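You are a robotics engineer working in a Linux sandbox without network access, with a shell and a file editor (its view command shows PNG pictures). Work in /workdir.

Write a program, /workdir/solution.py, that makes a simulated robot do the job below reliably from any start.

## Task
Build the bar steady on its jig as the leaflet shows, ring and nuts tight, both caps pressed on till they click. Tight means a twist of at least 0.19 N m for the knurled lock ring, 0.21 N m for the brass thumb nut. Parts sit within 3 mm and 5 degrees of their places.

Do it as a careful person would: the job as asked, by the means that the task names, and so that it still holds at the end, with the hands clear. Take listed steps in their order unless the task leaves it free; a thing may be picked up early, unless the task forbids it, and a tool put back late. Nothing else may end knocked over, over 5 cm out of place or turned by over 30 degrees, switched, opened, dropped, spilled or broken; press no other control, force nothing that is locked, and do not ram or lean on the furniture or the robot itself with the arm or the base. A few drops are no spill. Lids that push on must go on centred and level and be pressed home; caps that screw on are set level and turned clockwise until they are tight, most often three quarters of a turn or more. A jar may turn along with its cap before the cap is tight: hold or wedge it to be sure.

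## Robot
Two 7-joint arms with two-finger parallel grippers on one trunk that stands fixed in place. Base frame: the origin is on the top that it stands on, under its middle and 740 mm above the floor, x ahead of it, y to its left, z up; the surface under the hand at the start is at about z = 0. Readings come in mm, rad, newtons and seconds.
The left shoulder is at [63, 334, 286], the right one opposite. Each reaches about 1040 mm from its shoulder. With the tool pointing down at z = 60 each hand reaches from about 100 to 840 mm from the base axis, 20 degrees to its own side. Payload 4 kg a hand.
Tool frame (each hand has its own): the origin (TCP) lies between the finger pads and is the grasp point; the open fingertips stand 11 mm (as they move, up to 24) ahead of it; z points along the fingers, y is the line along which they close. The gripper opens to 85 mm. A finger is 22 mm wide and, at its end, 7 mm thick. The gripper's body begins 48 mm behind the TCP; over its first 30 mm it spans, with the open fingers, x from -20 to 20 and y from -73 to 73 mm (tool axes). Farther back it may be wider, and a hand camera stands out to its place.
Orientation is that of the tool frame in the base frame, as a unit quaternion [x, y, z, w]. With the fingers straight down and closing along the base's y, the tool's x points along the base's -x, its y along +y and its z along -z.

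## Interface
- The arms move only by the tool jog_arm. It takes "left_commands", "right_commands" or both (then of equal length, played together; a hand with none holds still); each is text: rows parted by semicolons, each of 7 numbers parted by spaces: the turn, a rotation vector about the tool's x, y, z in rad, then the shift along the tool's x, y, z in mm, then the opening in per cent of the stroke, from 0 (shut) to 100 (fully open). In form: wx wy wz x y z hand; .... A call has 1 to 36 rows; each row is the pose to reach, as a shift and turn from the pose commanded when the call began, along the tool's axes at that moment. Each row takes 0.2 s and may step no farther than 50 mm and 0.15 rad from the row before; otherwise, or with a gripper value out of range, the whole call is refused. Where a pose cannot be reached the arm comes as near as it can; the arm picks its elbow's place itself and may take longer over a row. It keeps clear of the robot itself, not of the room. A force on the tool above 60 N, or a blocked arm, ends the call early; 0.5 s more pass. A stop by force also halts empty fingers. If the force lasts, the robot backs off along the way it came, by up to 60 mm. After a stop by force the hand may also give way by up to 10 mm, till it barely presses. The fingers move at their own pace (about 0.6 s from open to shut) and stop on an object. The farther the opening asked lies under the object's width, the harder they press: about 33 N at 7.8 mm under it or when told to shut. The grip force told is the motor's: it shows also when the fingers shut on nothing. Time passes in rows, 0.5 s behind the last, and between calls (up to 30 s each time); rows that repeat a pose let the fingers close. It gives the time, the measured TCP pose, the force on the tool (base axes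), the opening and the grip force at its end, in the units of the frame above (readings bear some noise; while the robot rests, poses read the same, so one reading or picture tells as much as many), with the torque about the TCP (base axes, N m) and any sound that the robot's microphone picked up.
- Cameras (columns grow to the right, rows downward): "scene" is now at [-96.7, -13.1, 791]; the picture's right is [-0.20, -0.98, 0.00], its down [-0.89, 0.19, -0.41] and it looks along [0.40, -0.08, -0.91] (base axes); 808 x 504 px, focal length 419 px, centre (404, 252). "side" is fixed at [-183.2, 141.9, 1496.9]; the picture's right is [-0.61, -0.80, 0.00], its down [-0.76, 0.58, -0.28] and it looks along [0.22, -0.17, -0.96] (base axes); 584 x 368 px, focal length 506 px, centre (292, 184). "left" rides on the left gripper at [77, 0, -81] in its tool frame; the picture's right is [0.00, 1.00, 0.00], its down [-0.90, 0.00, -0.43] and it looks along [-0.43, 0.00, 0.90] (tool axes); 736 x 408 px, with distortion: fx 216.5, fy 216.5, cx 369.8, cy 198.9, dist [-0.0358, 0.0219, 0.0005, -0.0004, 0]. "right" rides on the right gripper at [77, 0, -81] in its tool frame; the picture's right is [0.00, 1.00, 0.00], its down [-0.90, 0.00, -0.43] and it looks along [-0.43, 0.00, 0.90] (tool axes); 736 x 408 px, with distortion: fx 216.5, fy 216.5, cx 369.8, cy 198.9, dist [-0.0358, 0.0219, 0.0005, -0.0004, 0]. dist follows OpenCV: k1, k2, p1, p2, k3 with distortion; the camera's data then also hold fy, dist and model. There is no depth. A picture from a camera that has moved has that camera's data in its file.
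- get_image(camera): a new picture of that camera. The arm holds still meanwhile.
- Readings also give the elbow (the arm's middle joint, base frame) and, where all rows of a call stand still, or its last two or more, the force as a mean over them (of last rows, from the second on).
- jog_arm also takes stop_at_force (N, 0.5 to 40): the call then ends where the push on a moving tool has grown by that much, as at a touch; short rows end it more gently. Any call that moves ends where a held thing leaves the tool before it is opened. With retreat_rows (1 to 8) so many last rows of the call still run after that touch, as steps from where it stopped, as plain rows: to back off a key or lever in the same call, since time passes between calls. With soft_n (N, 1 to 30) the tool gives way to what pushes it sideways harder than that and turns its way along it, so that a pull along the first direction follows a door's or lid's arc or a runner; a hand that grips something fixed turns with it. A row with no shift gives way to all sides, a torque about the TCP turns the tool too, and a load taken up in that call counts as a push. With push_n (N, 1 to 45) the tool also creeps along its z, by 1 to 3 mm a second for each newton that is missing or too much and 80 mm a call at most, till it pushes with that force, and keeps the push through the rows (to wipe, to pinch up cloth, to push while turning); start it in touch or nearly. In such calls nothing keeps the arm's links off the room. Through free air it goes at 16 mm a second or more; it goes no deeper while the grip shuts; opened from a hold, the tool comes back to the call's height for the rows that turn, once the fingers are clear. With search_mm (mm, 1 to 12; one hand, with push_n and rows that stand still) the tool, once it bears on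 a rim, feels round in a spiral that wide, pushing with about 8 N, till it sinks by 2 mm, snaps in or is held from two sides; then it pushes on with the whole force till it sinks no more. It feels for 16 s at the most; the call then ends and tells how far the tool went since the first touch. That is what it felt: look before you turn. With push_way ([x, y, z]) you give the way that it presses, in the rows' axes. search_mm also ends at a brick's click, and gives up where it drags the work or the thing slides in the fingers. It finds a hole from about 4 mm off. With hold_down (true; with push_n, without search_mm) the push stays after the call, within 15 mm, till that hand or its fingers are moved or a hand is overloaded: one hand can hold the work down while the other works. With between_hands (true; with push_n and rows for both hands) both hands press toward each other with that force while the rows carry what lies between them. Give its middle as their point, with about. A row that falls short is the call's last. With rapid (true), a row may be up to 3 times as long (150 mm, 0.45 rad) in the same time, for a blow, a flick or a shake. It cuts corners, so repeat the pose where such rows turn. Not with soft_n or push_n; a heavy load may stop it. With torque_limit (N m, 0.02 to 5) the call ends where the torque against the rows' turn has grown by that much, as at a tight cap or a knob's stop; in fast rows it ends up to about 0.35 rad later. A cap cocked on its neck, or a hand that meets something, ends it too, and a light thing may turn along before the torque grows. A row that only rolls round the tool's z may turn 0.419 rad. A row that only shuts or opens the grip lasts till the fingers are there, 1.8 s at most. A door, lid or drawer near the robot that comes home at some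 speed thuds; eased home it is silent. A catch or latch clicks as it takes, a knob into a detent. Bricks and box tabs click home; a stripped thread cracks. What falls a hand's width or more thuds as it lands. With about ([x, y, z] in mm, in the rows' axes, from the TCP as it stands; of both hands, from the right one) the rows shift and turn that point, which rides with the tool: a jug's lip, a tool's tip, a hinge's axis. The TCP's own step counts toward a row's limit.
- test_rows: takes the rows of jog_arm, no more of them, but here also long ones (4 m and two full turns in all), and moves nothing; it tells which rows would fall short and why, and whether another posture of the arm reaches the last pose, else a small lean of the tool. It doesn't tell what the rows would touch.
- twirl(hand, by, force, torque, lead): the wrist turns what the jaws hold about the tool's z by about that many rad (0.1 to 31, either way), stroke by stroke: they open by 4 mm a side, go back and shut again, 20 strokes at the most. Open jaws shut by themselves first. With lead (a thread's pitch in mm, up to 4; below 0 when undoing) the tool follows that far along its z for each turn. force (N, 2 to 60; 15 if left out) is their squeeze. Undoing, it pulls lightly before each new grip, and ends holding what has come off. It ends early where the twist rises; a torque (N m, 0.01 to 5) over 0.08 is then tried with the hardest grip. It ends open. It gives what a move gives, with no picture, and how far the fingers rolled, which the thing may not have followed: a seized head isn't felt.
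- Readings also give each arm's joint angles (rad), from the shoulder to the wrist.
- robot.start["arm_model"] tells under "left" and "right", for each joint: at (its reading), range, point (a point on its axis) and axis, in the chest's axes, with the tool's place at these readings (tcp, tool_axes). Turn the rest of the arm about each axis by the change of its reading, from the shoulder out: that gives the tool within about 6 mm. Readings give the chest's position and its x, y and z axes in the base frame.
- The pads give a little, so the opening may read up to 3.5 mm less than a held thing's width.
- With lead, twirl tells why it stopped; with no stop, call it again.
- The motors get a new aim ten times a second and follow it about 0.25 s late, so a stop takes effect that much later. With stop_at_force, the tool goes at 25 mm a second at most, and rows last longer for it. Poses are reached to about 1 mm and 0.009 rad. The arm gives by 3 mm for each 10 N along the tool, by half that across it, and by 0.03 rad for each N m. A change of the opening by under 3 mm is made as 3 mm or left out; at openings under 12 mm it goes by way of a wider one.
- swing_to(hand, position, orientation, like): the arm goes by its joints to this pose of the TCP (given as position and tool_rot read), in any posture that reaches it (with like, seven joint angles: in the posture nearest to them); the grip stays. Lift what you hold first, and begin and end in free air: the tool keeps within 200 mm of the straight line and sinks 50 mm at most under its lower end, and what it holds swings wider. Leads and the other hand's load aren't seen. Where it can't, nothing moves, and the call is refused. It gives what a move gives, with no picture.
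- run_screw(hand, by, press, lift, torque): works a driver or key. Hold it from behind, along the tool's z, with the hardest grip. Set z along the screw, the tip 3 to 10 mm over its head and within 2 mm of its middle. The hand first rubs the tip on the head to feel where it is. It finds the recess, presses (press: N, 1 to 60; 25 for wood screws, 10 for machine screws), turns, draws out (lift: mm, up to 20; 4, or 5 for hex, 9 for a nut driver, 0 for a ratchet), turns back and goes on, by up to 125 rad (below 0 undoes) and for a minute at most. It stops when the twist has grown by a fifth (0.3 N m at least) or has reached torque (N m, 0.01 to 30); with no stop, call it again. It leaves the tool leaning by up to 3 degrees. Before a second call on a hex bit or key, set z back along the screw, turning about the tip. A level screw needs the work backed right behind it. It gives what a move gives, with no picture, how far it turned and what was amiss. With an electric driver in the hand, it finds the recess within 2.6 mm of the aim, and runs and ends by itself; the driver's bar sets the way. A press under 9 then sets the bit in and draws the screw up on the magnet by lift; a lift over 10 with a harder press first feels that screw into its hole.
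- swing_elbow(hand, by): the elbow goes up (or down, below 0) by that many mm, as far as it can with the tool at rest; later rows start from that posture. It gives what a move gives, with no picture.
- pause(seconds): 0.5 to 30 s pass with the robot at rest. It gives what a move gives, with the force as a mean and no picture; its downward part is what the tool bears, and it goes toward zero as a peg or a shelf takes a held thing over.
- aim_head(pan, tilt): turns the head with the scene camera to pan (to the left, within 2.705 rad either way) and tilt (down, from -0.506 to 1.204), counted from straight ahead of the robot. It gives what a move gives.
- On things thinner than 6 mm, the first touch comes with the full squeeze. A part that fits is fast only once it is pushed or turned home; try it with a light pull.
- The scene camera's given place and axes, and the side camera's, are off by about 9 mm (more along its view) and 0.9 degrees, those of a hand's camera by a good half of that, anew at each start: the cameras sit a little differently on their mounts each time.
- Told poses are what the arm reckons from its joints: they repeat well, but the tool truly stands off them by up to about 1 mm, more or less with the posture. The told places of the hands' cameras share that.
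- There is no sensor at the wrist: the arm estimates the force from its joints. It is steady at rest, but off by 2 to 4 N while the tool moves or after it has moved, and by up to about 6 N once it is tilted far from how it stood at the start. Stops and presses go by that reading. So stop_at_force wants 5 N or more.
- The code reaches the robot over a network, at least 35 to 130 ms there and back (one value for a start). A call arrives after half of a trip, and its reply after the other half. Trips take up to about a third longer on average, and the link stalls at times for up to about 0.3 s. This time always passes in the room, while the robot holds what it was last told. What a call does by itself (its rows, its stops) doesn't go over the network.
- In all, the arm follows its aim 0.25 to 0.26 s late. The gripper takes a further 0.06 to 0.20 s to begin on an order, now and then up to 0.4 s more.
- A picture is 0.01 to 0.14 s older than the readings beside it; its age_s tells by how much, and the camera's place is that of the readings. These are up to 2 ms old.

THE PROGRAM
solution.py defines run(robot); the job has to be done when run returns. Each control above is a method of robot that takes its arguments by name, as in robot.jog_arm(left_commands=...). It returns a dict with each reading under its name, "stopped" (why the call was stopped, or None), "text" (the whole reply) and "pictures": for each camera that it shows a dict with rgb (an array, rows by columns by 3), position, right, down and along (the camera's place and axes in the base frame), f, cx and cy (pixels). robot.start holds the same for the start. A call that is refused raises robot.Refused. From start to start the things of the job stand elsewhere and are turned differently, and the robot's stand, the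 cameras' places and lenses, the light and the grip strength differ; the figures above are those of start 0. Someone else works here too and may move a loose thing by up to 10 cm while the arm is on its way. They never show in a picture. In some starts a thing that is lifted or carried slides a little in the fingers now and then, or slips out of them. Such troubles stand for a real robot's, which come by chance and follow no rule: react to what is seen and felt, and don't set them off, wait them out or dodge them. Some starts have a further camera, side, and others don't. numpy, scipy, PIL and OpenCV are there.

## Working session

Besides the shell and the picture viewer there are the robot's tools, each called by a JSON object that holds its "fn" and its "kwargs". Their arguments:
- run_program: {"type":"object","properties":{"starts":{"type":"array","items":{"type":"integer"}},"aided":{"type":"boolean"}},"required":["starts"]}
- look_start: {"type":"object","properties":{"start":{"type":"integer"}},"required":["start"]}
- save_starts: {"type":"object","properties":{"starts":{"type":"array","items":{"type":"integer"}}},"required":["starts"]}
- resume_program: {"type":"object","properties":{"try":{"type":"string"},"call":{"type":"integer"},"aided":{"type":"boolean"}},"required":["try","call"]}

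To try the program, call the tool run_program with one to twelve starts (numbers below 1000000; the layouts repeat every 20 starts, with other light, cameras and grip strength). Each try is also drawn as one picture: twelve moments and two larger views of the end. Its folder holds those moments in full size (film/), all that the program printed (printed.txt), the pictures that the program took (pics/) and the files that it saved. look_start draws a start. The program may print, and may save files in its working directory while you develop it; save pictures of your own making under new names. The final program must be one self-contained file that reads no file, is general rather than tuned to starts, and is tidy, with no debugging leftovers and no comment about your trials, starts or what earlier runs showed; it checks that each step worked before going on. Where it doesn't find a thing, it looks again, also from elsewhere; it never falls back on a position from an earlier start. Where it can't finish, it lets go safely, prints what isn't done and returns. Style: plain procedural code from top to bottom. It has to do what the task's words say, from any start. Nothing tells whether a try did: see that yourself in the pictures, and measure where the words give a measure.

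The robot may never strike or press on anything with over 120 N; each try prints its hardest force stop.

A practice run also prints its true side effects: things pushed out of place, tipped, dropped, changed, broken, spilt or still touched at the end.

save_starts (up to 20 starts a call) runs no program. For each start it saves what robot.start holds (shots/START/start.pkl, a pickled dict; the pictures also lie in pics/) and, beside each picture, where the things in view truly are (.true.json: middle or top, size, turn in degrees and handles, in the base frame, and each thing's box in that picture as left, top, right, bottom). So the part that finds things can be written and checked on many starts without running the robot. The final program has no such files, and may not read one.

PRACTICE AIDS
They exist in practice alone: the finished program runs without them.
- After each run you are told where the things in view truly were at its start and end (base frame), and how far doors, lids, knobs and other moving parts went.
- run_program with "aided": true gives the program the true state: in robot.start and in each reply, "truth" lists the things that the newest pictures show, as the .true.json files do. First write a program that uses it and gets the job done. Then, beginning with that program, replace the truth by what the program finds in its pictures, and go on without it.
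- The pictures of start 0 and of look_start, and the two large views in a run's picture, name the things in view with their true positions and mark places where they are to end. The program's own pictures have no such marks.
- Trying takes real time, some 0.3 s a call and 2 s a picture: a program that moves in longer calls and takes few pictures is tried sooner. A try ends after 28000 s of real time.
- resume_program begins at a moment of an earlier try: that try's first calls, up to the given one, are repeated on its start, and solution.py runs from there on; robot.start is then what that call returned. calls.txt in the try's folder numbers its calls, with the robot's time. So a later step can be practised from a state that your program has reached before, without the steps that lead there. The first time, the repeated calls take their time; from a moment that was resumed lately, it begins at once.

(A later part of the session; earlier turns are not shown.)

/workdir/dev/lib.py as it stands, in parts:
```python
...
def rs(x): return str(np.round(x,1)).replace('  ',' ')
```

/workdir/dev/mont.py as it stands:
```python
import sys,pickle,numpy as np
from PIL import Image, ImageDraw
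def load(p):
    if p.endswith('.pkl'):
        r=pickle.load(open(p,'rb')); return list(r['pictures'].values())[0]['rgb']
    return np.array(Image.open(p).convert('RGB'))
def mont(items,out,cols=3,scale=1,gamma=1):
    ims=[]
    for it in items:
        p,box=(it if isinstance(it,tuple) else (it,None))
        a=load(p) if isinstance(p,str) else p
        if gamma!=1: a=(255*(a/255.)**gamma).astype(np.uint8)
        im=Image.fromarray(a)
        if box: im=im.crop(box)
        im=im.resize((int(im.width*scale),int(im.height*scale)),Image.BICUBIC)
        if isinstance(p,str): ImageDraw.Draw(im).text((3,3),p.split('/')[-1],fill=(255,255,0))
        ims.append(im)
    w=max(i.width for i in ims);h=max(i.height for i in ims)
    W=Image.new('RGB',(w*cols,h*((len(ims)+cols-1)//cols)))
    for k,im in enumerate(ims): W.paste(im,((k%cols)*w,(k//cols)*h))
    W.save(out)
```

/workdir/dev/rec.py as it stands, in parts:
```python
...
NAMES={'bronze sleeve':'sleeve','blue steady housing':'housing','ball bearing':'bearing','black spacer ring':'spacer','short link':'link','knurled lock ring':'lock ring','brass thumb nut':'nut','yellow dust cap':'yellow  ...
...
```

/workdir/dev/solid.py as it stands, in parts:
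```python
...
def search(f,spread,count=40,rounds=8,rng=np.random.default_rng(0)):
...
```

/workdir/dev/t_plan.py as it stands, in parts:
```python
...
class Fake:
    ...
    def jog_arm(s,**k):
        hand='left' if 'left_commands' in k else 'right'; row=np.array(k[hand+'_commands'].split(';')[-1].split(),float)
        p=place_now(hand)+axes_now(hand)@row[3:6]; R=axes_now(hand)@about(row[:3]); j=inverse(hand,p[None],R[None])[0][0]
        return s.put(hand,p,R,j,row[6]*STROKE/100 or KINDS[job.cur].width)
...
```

View /workdir/tmp/a.png

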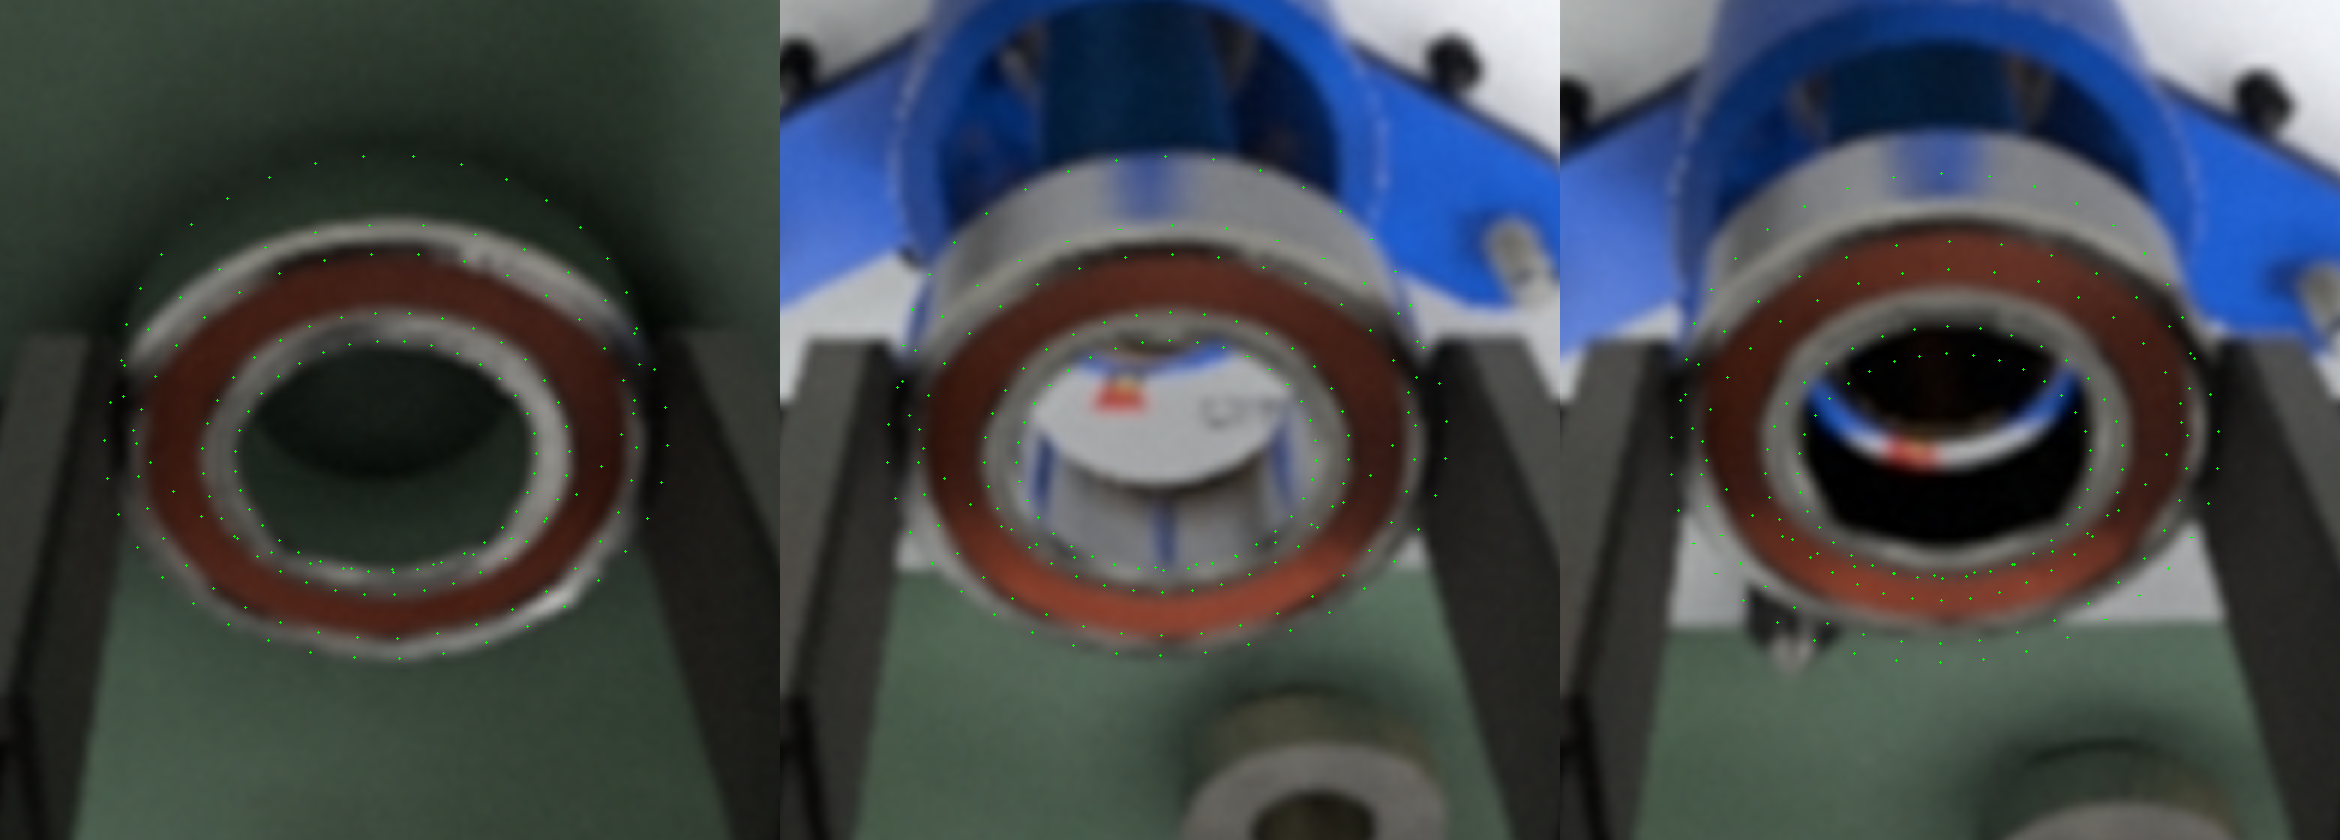

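```bash
cd /workdir && cat dev/t_slips.py | head -40; cat > dev/t_slides.py <<'E'
# for each carry: true offset of the part from the TCP (tool axes) at the grip picture and at the measure pictures
exec(open('dev/lib.py').read())
import re
rows=[]
for run in sorted(glob.glob('runs/0*_start*')):
    if int(run[5:8])<20 or not os.path.exists(run+'/log.txt'): continue
    grip=None
    for f in sorted(glob.glob(run+'/p*.pkl')):
        d=pickle.load(open(f,'rb'))
        if d['cam'] not in HANDS or not d['truth']: continue
        tag=d['tag'].split(); h=d['cam']
        if not tag or tag[0] not in('pick_up','measure'): 
            if tag and tag[0] in('check','come_close'): grip=None
            continue
        now=d['now']; p=np.array(now[h+'_position']); A=Rotation.from_quat(now[h+'_tool_rot']).as_matrix()
        if now[h+'_finger_force']<10: continue
        T=[t for t in d['truth'] if t['name'] in NAMES]
        if not T: continue
        t=min(T,key=lambda t:np.linalg.norm(np.array(t['centre'])-p))
        if np.linalg.norm(np.array(t['centre'])-p)>50: continue
        off=(np.array(t['centre'])-p)@A
        if tag[0]=='pick_up': grip=(t['name'],off,t['tilt'],now['time'],f)
        elif grip and grip[0]==t['name']:
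            rows.append((run[5:],f[-7:-4],NAMES[t['name']],off-grip[1],t['tilt'],now['time']-grip[3],grip[4][-7:-4])); grip=None
pickle.dump(rows,open('tmp/slides.pkl','wb'))
print(len(rows))
for r in rows:
    if np.abs(r[3]).max()>1.9 or r[4]>1: print(r[0],r[6],r[1],r[2],rs(r[3]),'tilt',r[4],'dt %.1f'%r[5])
E
python3 dev/t_slides.py
```

```text
import re,glob,sys
for log in sorted(glob.glob('runs/0[2-9]*/log.txt')):
    L=open(log).read().split('\n'); 
    held=None; hist=[]
    for i,l in enumerate(L):
        m=re.match(r'(\d+) (\w+) .*? ([lr]) t([\d.]+) (\[[^\]]*\]).* w([\d.]+) g(\d+)',l)
        if l.startswith('>> pick_up'): kind=l[11:22]; hist=[]
        if l.startswith('>> screw_on') or l.startswith('## DROP') or l.startswith('## touch'): hist=None
        if m and hist is not None:
            w,g=float(m.group(6)),int(m.group(7))
            if g>10 and w>5: hist.append((m.group(2)[:3],float(m.group(4)),m.group(5),w))
            elif hist and g>10 and w<hist[-1][3]-4 or (hist and 'left the tool' in l):
                print(log[5:16],m.group(1),kind,'after %d calls %.1fs'%(len(hist),float(m.group(4))-hist[0][1]),m.group(2),hist[-1][2],'->',m.group(5),w); hist=None
            elif g<=10: hist=[]
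721
020_start11 020 021 sleeve [-0.4 0.2 3.9] tilt 0 dt 8.0
020_start12 040 041 housing [0.2 0.3 2.3] tilt 1 dt 7.3
020_start13 030 031 housing [0.4 0.8 2.1] tilt 0 dt 7.7
020_start4 064 065 link [0.2 0.1 2.5] tilt 0 dt 7.9
020_start4 089 090 nut [-0.7 -0.6 0.3] tilt 180 dt 9.5
020_start4 095 096 nut [-0.2 0.2 -0.9] tilt 179 dt 6.9
020_start5 063 064 spacer [-0.2 0.1 4.7] tilt 0 dt 5.7
020_start5 080 081 link [ 1.1 -0.1 2.9] tilt 0 dt 6.3
022_start0 061 062 nut [ 0.2 -1.2 0.1] tilt 2 dt 4.4
022_start13 049 050 sleeve [-0.1 0.1 2.5] tilt 0 dt 10.1
022_start13 075 076 link [ 0.7 -0.2 4.8] tilt 0 dt 5.0
022_start13 082 083 link [-0.9 0.1 3.3] tilt 0 dt 5.1
022_start13 087 088 link [-0.7 -0.5 3.1] tilt 0 dt 10.6
022_start18 056 057 link [-0.9 0.  2. ] tilt 0 dt 9.3
022_start18 068 069 nut [-1.2 0.3 -0.4] tilt 2 dt 5.2
022_start4 053 054 link [0.7 0.2 2.7] tilt 0 dt 5.8
024_start21 062 063 nut [-0.7 0.  0.1] tilt 2 dt 5.3
024_start22 049 050 bearing [-0. -0.6 0.3] tilt 180 dt 7.7
024_start23 066 067 red cap [-0.4 -0.7 -0.2] tilt 180 dt 3.5
024_start23 090 091 yellow cap [-0.1 0.2 -0.7] tilt 90 dt 4.6
024_start23 094 095 yellow cap [-1.  0.7 -0.8] tilt 89 dt 3.9
024_start23 105 106 yellow cap [ 0.4 -0.2 0.7] tilt 89 dt 4.4
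024_start24 050 051 bearing [0.7 0.1 0.1] tilt 180 dt 6.0
024_start28 094 095 bearing [-0.4 -0.4 0.4] tilt 180 dt 5.3
024_start29 046 047 link [-0.  0.2 2.1] tilt 0 dt 5.6
024_start30 036 037 housing [-0.2 -1.8 4.2] tilt 1 dt 8.5
024_start30 046 047 bearing [0.5 1.1 0.3] tilt 179 dt 5.1
024_start30 059 060 spacer [ 0.7 0.2 -0.6] tilt 180 dt 5.1
024_start30 080 081 bearing [ 0.2 -0. -0.7] tilt 180 dt 4.9
024_start31 099 100 yellow cap [-0.1 -0. -0.1] tilt 63 dt 4.6
024_start31 103 104 yellow cap [-0.1 0.4 -1.2] tilt 62 dt 5.9
026_start42 069 070 spacer [ 0.3 0. -0. ] tilt 180 dt 5.2
026_start42 096 097 bearing [-0.3 0.8 0. ] tilt 180 dt 4.8
026_start43 038 039 link [ 0.1 -0.  1.9] tilt 180 dt 5.9
026_start44 026 027 sleeve [-0.9 -0.2 2.4] tilt 0 dt 3.8
026_start44 036 037 housing [-0.4 -0.7 3.8] tilt 1 dt 5.3
026_start45 088 089 nut [ 0.6 -0.5 -0.5] tilt 2 dt 4.7
026_start46 063 064 spacer [ 0.8 -0.1 2.5] tilt 0 dt 5.9
026_start52 066 067 spacer [ 0.8 -0.1 0.3] tilt 180 dt 5.4
026_start56 049 050 bearing [-0. -0.6 -0.2] tilt 180 dt 5.2
026_start56 059 060 spacer [-0.4 -0.8 -0.1] tilt 180 dt 6.4
026_start57 055 056 link [-0.2 0.8 0. ] tilt 180 dt 4.0
029_start61 074 075 yellow cap [-0.4 -0.4 -0.8] tilt 3 dt 4.1
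029_start65 034 035 link [-0.6 -0.1 -0.5] tilt 180 dt 4.8
029_start65 046 047 link [-0.2 1.3 0.4] tilt 179 dt 5.2
029_start68 033 034 bearing [-0.4 0.2 2.8] tilt 0 dt 5.6
029_start69 034 035 link [-0.3 -0.3 -0.5] tilt 180 dt 4.0
029_start69 064 065 link [-0.5 -0.4 0.3] tilt 179 dt 7.4
029_start79 024 025 housing [0.4 0.3 3. ] tilt 0 dt 6.2
030_start60 059 060 nut [ 0.5 -0.6 -0.5] tilt 2 dt 7.6
030_start60 063 064 nut [-0.5 0.3 0.2] tilt 2 dt 7.7
030_start60 067 068 nut [-0.3 -0.9 0. ] tilt 2 dt 3.5
030_start76 051 052 link [ 0.4 -0.6 2.3] tilt 1 dt 7.7
030_start80 065 066 nut [ 0.5 -0.2 -0.8] tilt 2 dt 7.9
030_start83 071 072 yellow cap [ 0.2 -0.1 -0.8] tilt 3 dt 4.0
030_start93 069 070 nut [ 0.4 0.2 -0.1] tilt 2 dt 6.5
030_start98 069 070 link [-0.4 -0.7 2.7] tilt 1 dt 4.3
033_start112 031 032 spacer [-1. -0.2 3.8] tilt 1 dt 5.6
033_start120 033 034 spacer [0.3 0.3 3.2] tilt 0 dt 5.5
```

```bash
cd /workdir && ls runs/034_start120 runs/034_start120/pics; cat > solution.py <<'E'
import numpy as np, pickle
def run(robot):
    h='right'
    def pic(tag):
        r=robot.get_image(camera=h); pickle.dump(r,open(tag+'.pkl','wb'))
        print(tag,[(t['centre'],t['tilt']) for t in r['truth'] if t['name']=='ball bearing'])
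    print(robot.start.get(h+'_position')); pic('a')
    for k in range(2):
        r=robot.pause(seconds=0.5); print(r['time'],r[h+'_position']); pic('b%d'%k)
    r=robot.jog_arm(right_commands='0 0 0 0 0 12 0'); print(r['time'],r[h+'_position']); pic('c')
E
```

```text
runs/034_start120:
a.pkl
calls.txt
f0.pkl
f1.pkl
f2.pkl
film
film.png
pics
printed.txt
solution.py

runs/034_start120/pics:
140_right.json
140_right.png
142_right.json
142_right.png
145_right.json
145_right.png
147_right.json
147_right.png
```

{"fn": "resume_program", "kwargs": {"try": "032_start120", "call": 112, "aided": true}}

```text
start 120: the program ran to its end; ended at 237 s after 7 calls; force stops 0; side effects: steady bearing is still touched; picture: runs/035_start120/film.png
truly, at the start (base frame, mm): bronze sleeve middle [120.0, 193.0, 35.0], turned 140.0 degrees; blue steady housing middle [389.0, 260.0, 25.0], turned 105.0 degrees; ball bearing middle [118.0, 29.0, 6.0], turned -149.0 degrees; ball bearing middle [29.0, 85.0, 6.0], turned -5.0 degrees; black spacer ring middle [308.0, 93.0, 6.0], turned 25.0 degrees; short link middle [238.0, -361.0, 19.0], turned 14.0 degrees; short link middle [251.0, -416.0, 19.0], turned 14.0 degrees; short link middle [265.0, -471.0, 19.0], turned 14.0 degrees; knurled lock ring middle [125.0, -147.0, 9.0], turned 95.0 degrees; brass thumb nut middle [308.0, -290.0, 8.0], turned -162.0 degrees; brass thumb nut middle [162.0, -251.0, 8.0], turned -123.0 degrees; brass thumb nut middle [466.0, -473.0, 8.0], turned 2.0 degrees; yellow dust cap middle [524.0, -431.0, 10.0], turned 34.0 degrees; red grease cap middle [454.0, -34.0, 8.0], turned -36.0 degrees; leaflet middle [589.0, -91.0, 133.0], turned -88.0 degrees; rusty tack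 plate middle [450.0, -980.0, 225.0], turned 0.0 degrees
truly, at the end (base frame, mm): bronze sleeve middle [312.0, -105.0, 47.0], turned 99.0 degrees; blue steady housing middle [325.0, -105.0, 37.0], turned -90.0 degrees; ball bearing middle [118.0, 29.0, 6.0], turned -149.0 degrees; ball bearing middle [315.0, -105.0, 94.0], turned -50.0 degrees; black spacer ring middle [308.0, 93.0, 6.0], turned 25.0 degrees; short link middle [238.0, -361.0, 19.0], turned 14.0 degrees; short link middle [251.0, -416.0, 19.0], turned 14.0 degrees; short link middle [265.0, -471.0, 19.0], turned 14.0 degrees; knurled lock ring middle [125.0, -147.0, 9.0], turned 95.0 degrees; brass thumb nut middle [308.0, -290.0, 8.0], turned -162.0 degrees; brass thumb nut middle [162.0, -251.0, 8.0], turned -123.0 degrees; brass thumb nut middle [466.0, -473.0, 8.0], turned 2.0 degrees; yellow dust cap middle [524.0, -431.0, 10.0], turned 34.0 degrees; red grease cap middle [454.0, -34.0, 8.0], turned -36.0 degrees; leaflet middle [589.0, -91.0, 133.0], turned -88.0 degrees; wooden link rest middle [251.0, -416.0, 8.0], turned 14.0 degrees
[312.4, -104.3, 125.9]
a [([118.0, 29.0, 6.0], 0), ([315.0, -105.0, 105.0], 1)]
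234.3 [312.6, -104.1, 126.4]
b0 [([118.0, 29.0, 6.0], 0), ([315.0, -104.0, 106.0], 1)]
235.5 [312.5, -104.2, 126.3]
b1 [([118.0, 29.0, 6.0], 0), ([315.0, -104.0, 106.0], 1)]
236.4 [312.7, -105.1, 114.2]
c [([118.0, 29.0, 6.0], 0), ([316.0, -105.0, 94.0], 1)]
```

```bash
cd /workdir && ls runs/035_start120/pics; python3 - <<'E'
exec(open('dev/mont.py').read())
box=(300,170,470,330)
mont([('runs/032_start120/pics/136_right.png',box),('runs/035_start120/a.pkl',box),('runs/035_start120/c.pkl',box)],'tmp/a.png',cols=3,scale=4)
E
sed -n 60,104p runs/032_start120/calls.txt | tr '\n' ';'; head -3 runs/035_start120/calls.txt; grep -c . runs/035_start120/calls.txt
```

```text
138_right.json
138_right.png
140_right.json
140_right.png
142_right.json
142_right.png
145_right.json
145_right.png
60 139.1 s swing_to;61 146.7 s swing_to;62 149.7 s swing_to;63 149.8 s get_image;64 151.5 s jog_arm;65 151.7 s test_rows;66 152.5 s jog_arm;67 155.9 s jog_arm;68 156.9 s jog_arm;69 158.7 s jog_arm;70 158.8 s get_image;71 159.9 s jog_arm;72 163.7 s swing_to;73 168.7 s swing_to;74 170.2 s swing_to;75 171.0 s jog_arm;76 171.1 s get_image;77 171.9 s jog_arm;78 176.0 s jog_arm;79 177.1 s jog_arm;80 178.2 s jog_arm;81 179.2 s jog_arm;82 179.4 s get_image;83 184.6 s swing_to;84 188.8 s swing_to;85 193.1 s swing_to;86 197.4 s swing_to;87 199.8 s swing_to;88 199.9 s get_image;89 201.4 s jog_arm;90 201.5 s test_rows;91 202.3 s jog_arm;92 205.8 s jog_arm;93 206.8 s jog_arm;94 208.5 s jog_arm;95 209.7 s jog_arm;96 211.5 s swing_to;97 212.9 s jog_arm;98 216.2 s swing_to;99 216.3 s get_image;100 219.0 s swing_to;101 219.1 s get_image;102 220.5 s jog_arm;103 220.6 s test_rows;104 221.5 s jog_arm;1 0.1 s get_image
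2 2.7 s swing_to
3 7.8 s swing_to
119
```

View /workdir/tmp/a.png

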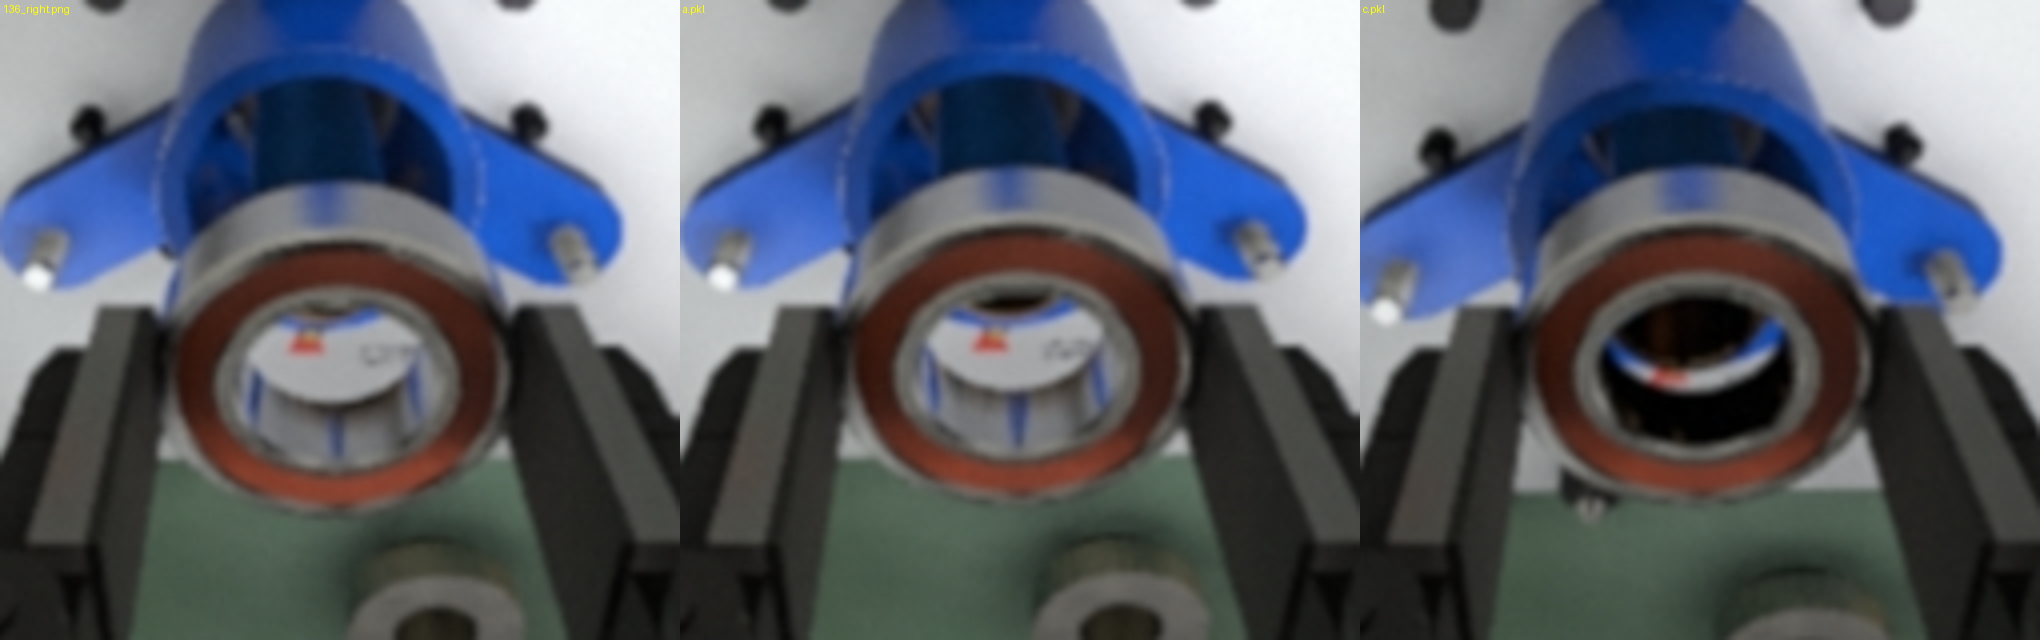

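```bash
cd /workdir; cat > dev/t_puts.py <<'E'
import re,glob,collections,sys
C=collections.Counter()
for log in sorted(glob.glob('runs/0[2-9]*/log.txt')):
    if int(log[5:8])<int(sys.argv[1]): continue
    L=open(log).read().split('\n'); cur=None
    def done(ok):
        seq=cur[1]; C[cur[0],len([x for x in seq if x[0]=='T'])>1]+=1
        if len([x for x in seq if x[0]=='T'])>1 or sum(x[0]=='f' for x in seq)>int(sys.argv[2]): print(log[5:-8],cur[2],cur[0],ok,' '.join(seq))
    for l in L:
        if l.startswith('>> put_on'): cur=[l[10:].split(' left')[0].split(' right')[0].strip(),[],n]; continue
        m=re.match(r'(\d+) ',l)
        if m: n=m.group(1)
        if not cur: continue
        if l.startswith('## touch'): cur[1].append('T'+re.sub(r' +',',',re.search(r'\[ *(.*?) *\]',l).group(1)).split(',')[2])
        elif 'search_mm' in l: cur[1].append('search')
        elif 'push_n' in l: cur[1].append('push')
        elif 'stop_at_force' in l and not any(x[0]=='T' for x in cur[1]): cur[1].append('f%.0f'%float(re.search(r't[\d.]+ \[[^,]*,[^,]*, ([^\]]*)\]',l).group(1)))
        elif l.startswith('!! put_on'): done('FAIL '+l[11:40]); cur=None
        elif l.startswith('>> ') and 'measure' not in l or (m and ' g0 ' in l and cur[1]): done('ok'); cur=None
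print(sorted(C.items()))
E
python3 dev/t_puts.py 22 2
```

```text
022_start11 911 red cap ok f61 f61 T0.22 push T-0.88
022_start13 172 housing ok f65 f65 T5.31 push T5.11 T5.12 push T0.22
022_start13 1041 yellow cap ok f110 f110 T1.37 push T-0.12
022_start18 1101 yellow cap ok f109 f109 T0.48 push T-0.73
022_start4 311 link ok f60 f51 f46 f47 T-0.83
022_start4 943 red cap ok f62 f62 T0.92 push T-0.28
024_start21 71 housing ok f64 f58 f58 T-0.4
024_start23 347 red cap FAIL the red cap does not go on f67 f67 T7.04 push T6.54 search T6.65 T7.01 push T6.6 search T6.71
024_start23 532 yellow cap FAIL the yellow cap does not go on f114 f114 T5.8 push T4.99 search T5.28 T-4.75 push T-6.65 search T-7.45
024_start23 567 yellow cap FAIL the yellow cap does not go on f114 T-4.48 push T-5.38 search T-5.48 T-4.89 push T-6.5 search T-7.3
024_start23 658 yellow cap FAIL the yellow cap does not go on f114 T-5.42 push T-6.32 search T-6.92 T-4.82 push T-13.52 search T-14.72
024_start25 443 red cap ok f61 f61 T1.68 push T0.28
024_start29 206 link ok f61 f60 T8.83 push T6.43 search T-1.56
024_start30 148 housing ok f76 f76 T10.96 push T10.66 search T-0.63
024_start31 450 red cap ok f60 f60 T0.8 push T-0.4
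024_start31 548 yellow cap FAIL the yellow cap does not go on f112 f112 T4.27 push T3.38 search T3.58 T4.07 push T3.25 search T3.77
024_start31 585 yellow cap FAIL the yellow cap does not go on f111 f111 T3.39 push T2.29 search T2.39 T3.06 push T2.56 search T2.66
024_start31 661 yellow cap ok f109 f109 T1.11 push T0.01
026_start40 172 housing ok f65 f64 T5.68 push T-0.22
026_start43 154 link ok f60 f53 f49 f49 T-0.83
026_start43 455 red cap ok f60 f60 T0.64 push T-0.56
026_start44 111 housing ok f71 f69 f69 T4.14 push T3.94 search T-1.35
026_start45 671 red cap ok f61 f61 T1.75 push T0.35
026_start47 168 link ok f57 f52 f49 f46 f46 T-0.97
026_start47 498 red cap ok f61 f61 T0.97 push T-0.13
026_start49 387 nut ok f71 T8.84 push T8.75 search T0.06
026_start49 520 nut ok f75 T12.28 push T11.98 search T12.18 T2.4
026_start49 593 red cap ok f60 f60 T-0.27 push T-1.57
029_start64 65 housing ok f63 f58 f58 T-1.65
029_start64 454 link ok f58 f58 T10.79 push T10.49 search T-0.28
029_start65 285 link ok f50 f48 f48 T-0.25
029_start67 376 link ok f56 f54 f53 T5.79 push T0.29
029_start67 397 link ok f62 f61 T13.54 push T11.33 search T-0.6
029_start76 1020 yellow cap ok f109 f109 T1.01 push T-0.39
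029_start79 67 housing ok f70 f71 T6.54 push T-1.76
030_start10 1099 red cap ok f61 f61 T0.61 push T-1.38
030_start64 1327 red cap ok f61 f61 T1.21 push T-0.59
030_start80 70 housing ok f65 f59 f59 T-0.18
030_start81 384 link ok f62 f58 f54 f53 T4.42 push T-1.08
030_start82 279 link ok f54 f46 f46 T-0.83
030_start93 393 link ok f55 f55 T5.96 push T5.75 search T-1.35
030_start93 916 yellow cap ok f109 f109 T1.65 push T0.15
030_start98 1050 yellow cap ok f109 f109 T0.42 push T-0.58
033_start114 67 housing FAIL the housing does not go on f66 f66 T6.07 push T4.87 T8.46 push T8.16 T7.44 push T7.14
033_start120 50 sleeve ok f103 f87 f84 f84 T1.9
[(('bearing', False), 94), (('housing', False), 54), (('housing', True), 6), (('link', False), 103), (('link', True), 6), (('lock ring', False), 40), (('nut', False), 105), (('nut', True), 2), (('red cap', False), 28), (('red cap', True), 11), (('sleeve', False), 60), (('spacer', False), 46), (('yellow cap', False), 30), (('yellow cap', True), 11)]
```

```bash
cd /workdir && cat runs/032_start112/printed.txt; sed -n 36,70p runs/032_start112/calls.txt | tr '\n' ';'; python3 - <<'E'
exec(open('dev/mont.py').read())
d='runs/032_start112/pics/'
import glob
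fs=[f for f in sorted(glob.glob(d+'*.png')) if 46<int(f.split('/')[-1][:3])][:15]
print(fs)
mont(fs,'tmp/a.png',cols=3,scale=0.8)
E
```

```text
the right arm was stopped on its way: stopped (right hand): the held thing left the tool; the commanded pose is now the measured one; trying again
neither hand can take the sleeve where it lies; trying again
neither hand can take the sleeve where it lies; trying again
neither hand can take the sleeve where it lies; trying again
neither hand can take the sleeve where it lies; trying again
Stopped: neither hand can take the sleeve where it lies. Not done: sleeve, housing, bearing, spacer, bearing, lock ring, link, link, link, nut, nut, nut, red cap, yellow cap
36 97.2 s aim_head;37 97.3 s get_image;38 103.8 s swing_to;39 107.3 s swing_to;40 110.0 s swing_to;41 110.0 s get_image;42 111.5 s jog_arm;43 111.6 s test_rows;44 112.4 s jog_arm;45 115.9 s jog_arm;46 116.7 s jog_arm;47 118.4 s jog_arm;48 118.5 s get_image;49 119.4 s jog_arm;50 121.5 s swing_to;51 122.6 s jog_arm;52 126.1 s swing_to;53 126.2 s get_image;54 128.2 s swing_to;55 128.3 s get_image;56 132.8 s swing_to;57 132.8 s get_image;58 138.1 s swing_to;59 138.1 s get_image;60 143.4 s swing_to;61 145.4 s swing_to;62 145.5 s get_image;63 146.8 s swing_to;64 146.9 s get_image;65 149.8 s swing_to;66 149.8 s get_image;67 155.7 s swing_to;68 155.8 s get_image;69 165.4 s swing_to;70 165.4 s get_image;['runs/032_start112/pics/052_right.png', 'runs/032_start112/pics/060_right.png', 'runs/032_start112/pics/066_right.png', 'runs/032_start112/pics/068_right.png', 'runs/032_start112/pics/071_right.png', 'runs/032_start112/pics/073_right.png', 'runs/032_start112/pics/077_right.png', 'runs/032_start112/pics/079_right.png', 'runs/032_start112/pics/081_right.png', 'runs/032_start112/pics/084_right.png',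 'runs/032_start112/pics/087_right.png', 'runs/032_start112/pics/089_right.png', 'runs/032_start112/pics/092_right.png', 'runs/032_start112/pics/096_right.png', 'runs/032_start112/pics/098_right.png']
```

View /workdir/tmp/a.png

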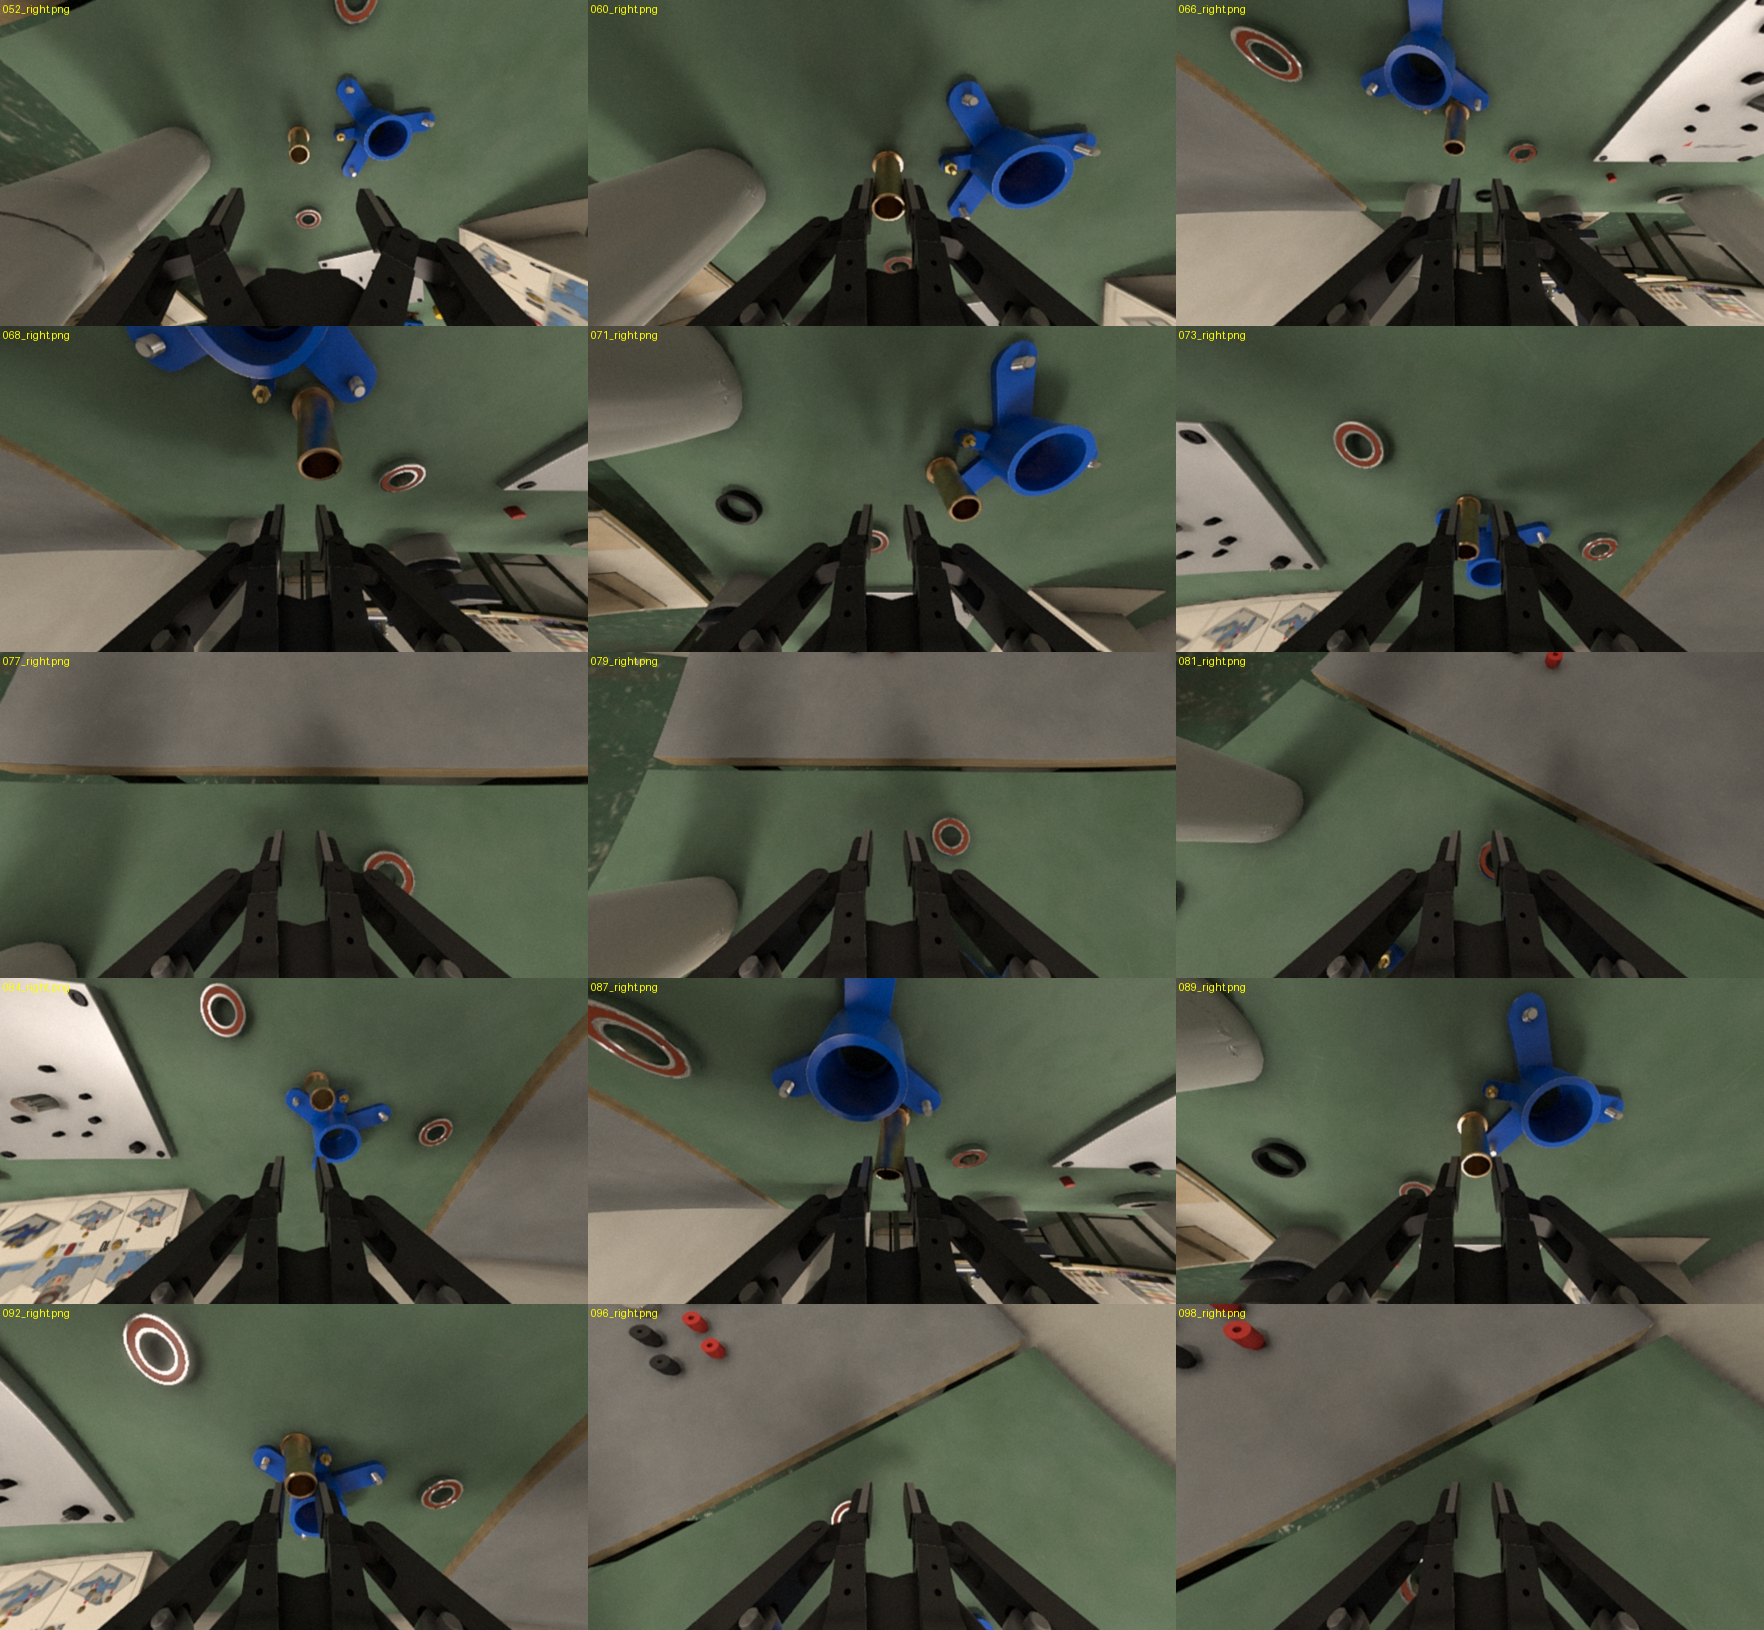

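```bash
cd /workdir && sed -n 70,200p runs/032_start112/calls.txt | awk '{printf "%s %s %s; ",$1,$2,substr($4,1,5)}'; python3 - <<'E'
exec(open('dev/mont.py').read())
d='runs/032_start112/pics/'
import glob
fs=[f for f in sorted(glob.glob(d+'*.png')) if 98<int(f.split('/')[-1][:3])]
print([f.split('/')[-1] for f in fs])
mont(fs[:20],'tmp/a.png',cols=4,scale=0.62)
E
```

```text
70 165.4 get_i; 71 170.1 swing; 72 170.1 get_i; 73 175.4 swing; 74 175.5 get_i; 75 182.3 swing; 76 186.2 swing; 77 186.3 get_i; 78 187.8 swing; 79 187.9 get_i; 80 192.8 swing; 81 192.8 get_i; 82 197.9 swing; 83 201.4 swing; 84 206.8 swing; 85 208.5 aim_h; 86 208.6 get_i; 87 213.4 swing; 88 218.7 swing; 89 218.7 get_i; 90 226.8 swing; 91 226.8 get_i; 92 231.6 swing; 93 231.7 get_i; 94 245.6 swing; 95 245.6 get_i; 96 253.2 swing; 97 253.2 get_i; 98 258.3 swing; 99 258.3 get_i; 100 266.1 swing; 101 267.9 swing; 102 270.3 aim_h; 103 270.3 get_i; 104 279.2 swing; 105 282.3 swing; 106 282.4 get_i; 107 291.5 swing; 108 291.6 get_i; 109 293.2 swing; 110 293.3 get_i; 111 299.4 swing; 112 305.1 swing; 113 306.8 aim_h; 114 306.8 get_i; 115 315.2 swing; 116 316.8 swing; 117 319.1 swing; 118 319.1 get_i; 119 328.0 swing; 120 329.8 swing; 121 329.8 get_i; 122 334.2 swing; 123 335.7 swing; 124 341.0 swing; 125 342.7 aim_h; 126 342.8 get_i; 127 346.9 swing; 128 351.9 swing; 129 353.6 swing; 130 353.6 get_i; 131 361.7 swing; 132 361.8 get_i; 133 366.5 swing; 134 366.6 get_i; 135 380.6 swing; 136 380.7 get_i; 137 388.3 swing; 138 388.6 get_i; 139 393.6 swing; 140 393.7 get_i; 141 401.1 swing; 142 403.4 swing; 143 405.8 aim_h; 144 405.9 get_i; 145 414.4 swing; 146 417.5 swing; 147 417.6 get_i; 148 426.7 swing; 149 426.8 get_i; 150 428.4 swing; 151 428.4 get_i; 152 434.3 swing; 153 439.9 swing; 154 441.7 aim_h; 155 441.7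 get_i; 156 450.1 swing; 157 452.4 swing; 158 454.1 swing; 159 454.2 get_i; 160 460.6 swing; 161 464.8 swing; 162 464.9 get_i; 163 469.2 swing; 164 470.7 swing; 165 476.0 swing; 166 479.2 swing; 167 483.0 swing; 168 483.1 get_i; 169 491.5 swing; 170 491.6 get_i; 171 499.4 swing; 172 499.4 get_i; 173 504.3 swing; 174 504.3 get_i; 175 511.9 swing; 176 512.0 get_i; 177 518.6 swing; 178 518.7 get_i; 179 526.3 swing; 180 530.4 swing; 181 533.0 swing; 182 534.7 aim_h; 183 534.8 get_i; 184 538.6 swing; 185 541.8 swing; 186 545.5 swing; 187 545.6 get_i; 188 553.7 swing; 189 553.7 get_i; 190 558.5 swing; 191 558.5 get_i; 192 572.5 swing; 193 572.6 get_i; 194 580.2 swing; 195 580.2 get_i; 196 585.2 swing; 197 585.3 get_i; 198 590.7 swing; 199 594.1 swing; 200 596.5 aim_h; ['100_right.png', '107_scene.png', '110_right.png', '113_right.png', '115_right.png', '118_right.png', '120_right.png', '122_right.png', '127_scene.png', '130_left.png', '133_left.png', '135_left.png', '139_scene.png', '143_left.png', '147_left.png', '152_scene.png', '156_right.png', '159_right.png', '161_right.png', '163_right.png', '166_right.png', '168_right.png', '172_scene.png', '175_left.png', '177_left.png', '180_left.png', '184_scene.png', '188_left.png', '191_left.png', '198_right.png', '200_right.png', '203_right.png', '205_right.png', '207_right.png', '209_right.png', '215_scene.png', '219_right.png', '221_right.png', '223_right.png', '226_right.png', '228_right.png', '230_right.png', '234_scene.png', '237_left.png', '239_left.png', '241_left.png', '246_scene.png', '250_left.png', '254_left.png', '261_right.png', '263_right.png', '265_right.png', '267_right.png', '270_right.png', '272_right.png', '277_scene.png', '280_right.png', '282_right.png', '284_right.png', '286_right.png', '289_right.png', '291_right.png',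 '295_scene.png', '298_left.png', '300_left.png', '302_left.png', '306_scene.png', '310_left.png', '313_left.png', '319_right.png', '322_right.png', '324_right.png', '329_scene.png', '332_right.png', '334_right.png', '336_right.png', '338_right.png', '340_right.png', '343_right.png', '348_scene.png', '351_left.png', '353_left.png', '355_left.png', '359_scene.png', '363_left.png', '366_left.png', '372_right.png', '374_right.png', '377_right.png', '379_right.png', '381_right.png', '383_right.png', '388_scene.png', '391_right.png', '393_right.png', '395_right.png', '397_right.png', '399_right.png', '401_right.png', '406_scene.png', '409_left.png', '411_left.png', '413_left.png', '417_scene.png', '421_left.png', '424_left.png', '430_right.png', '432_right.png', '434_right.png']
```

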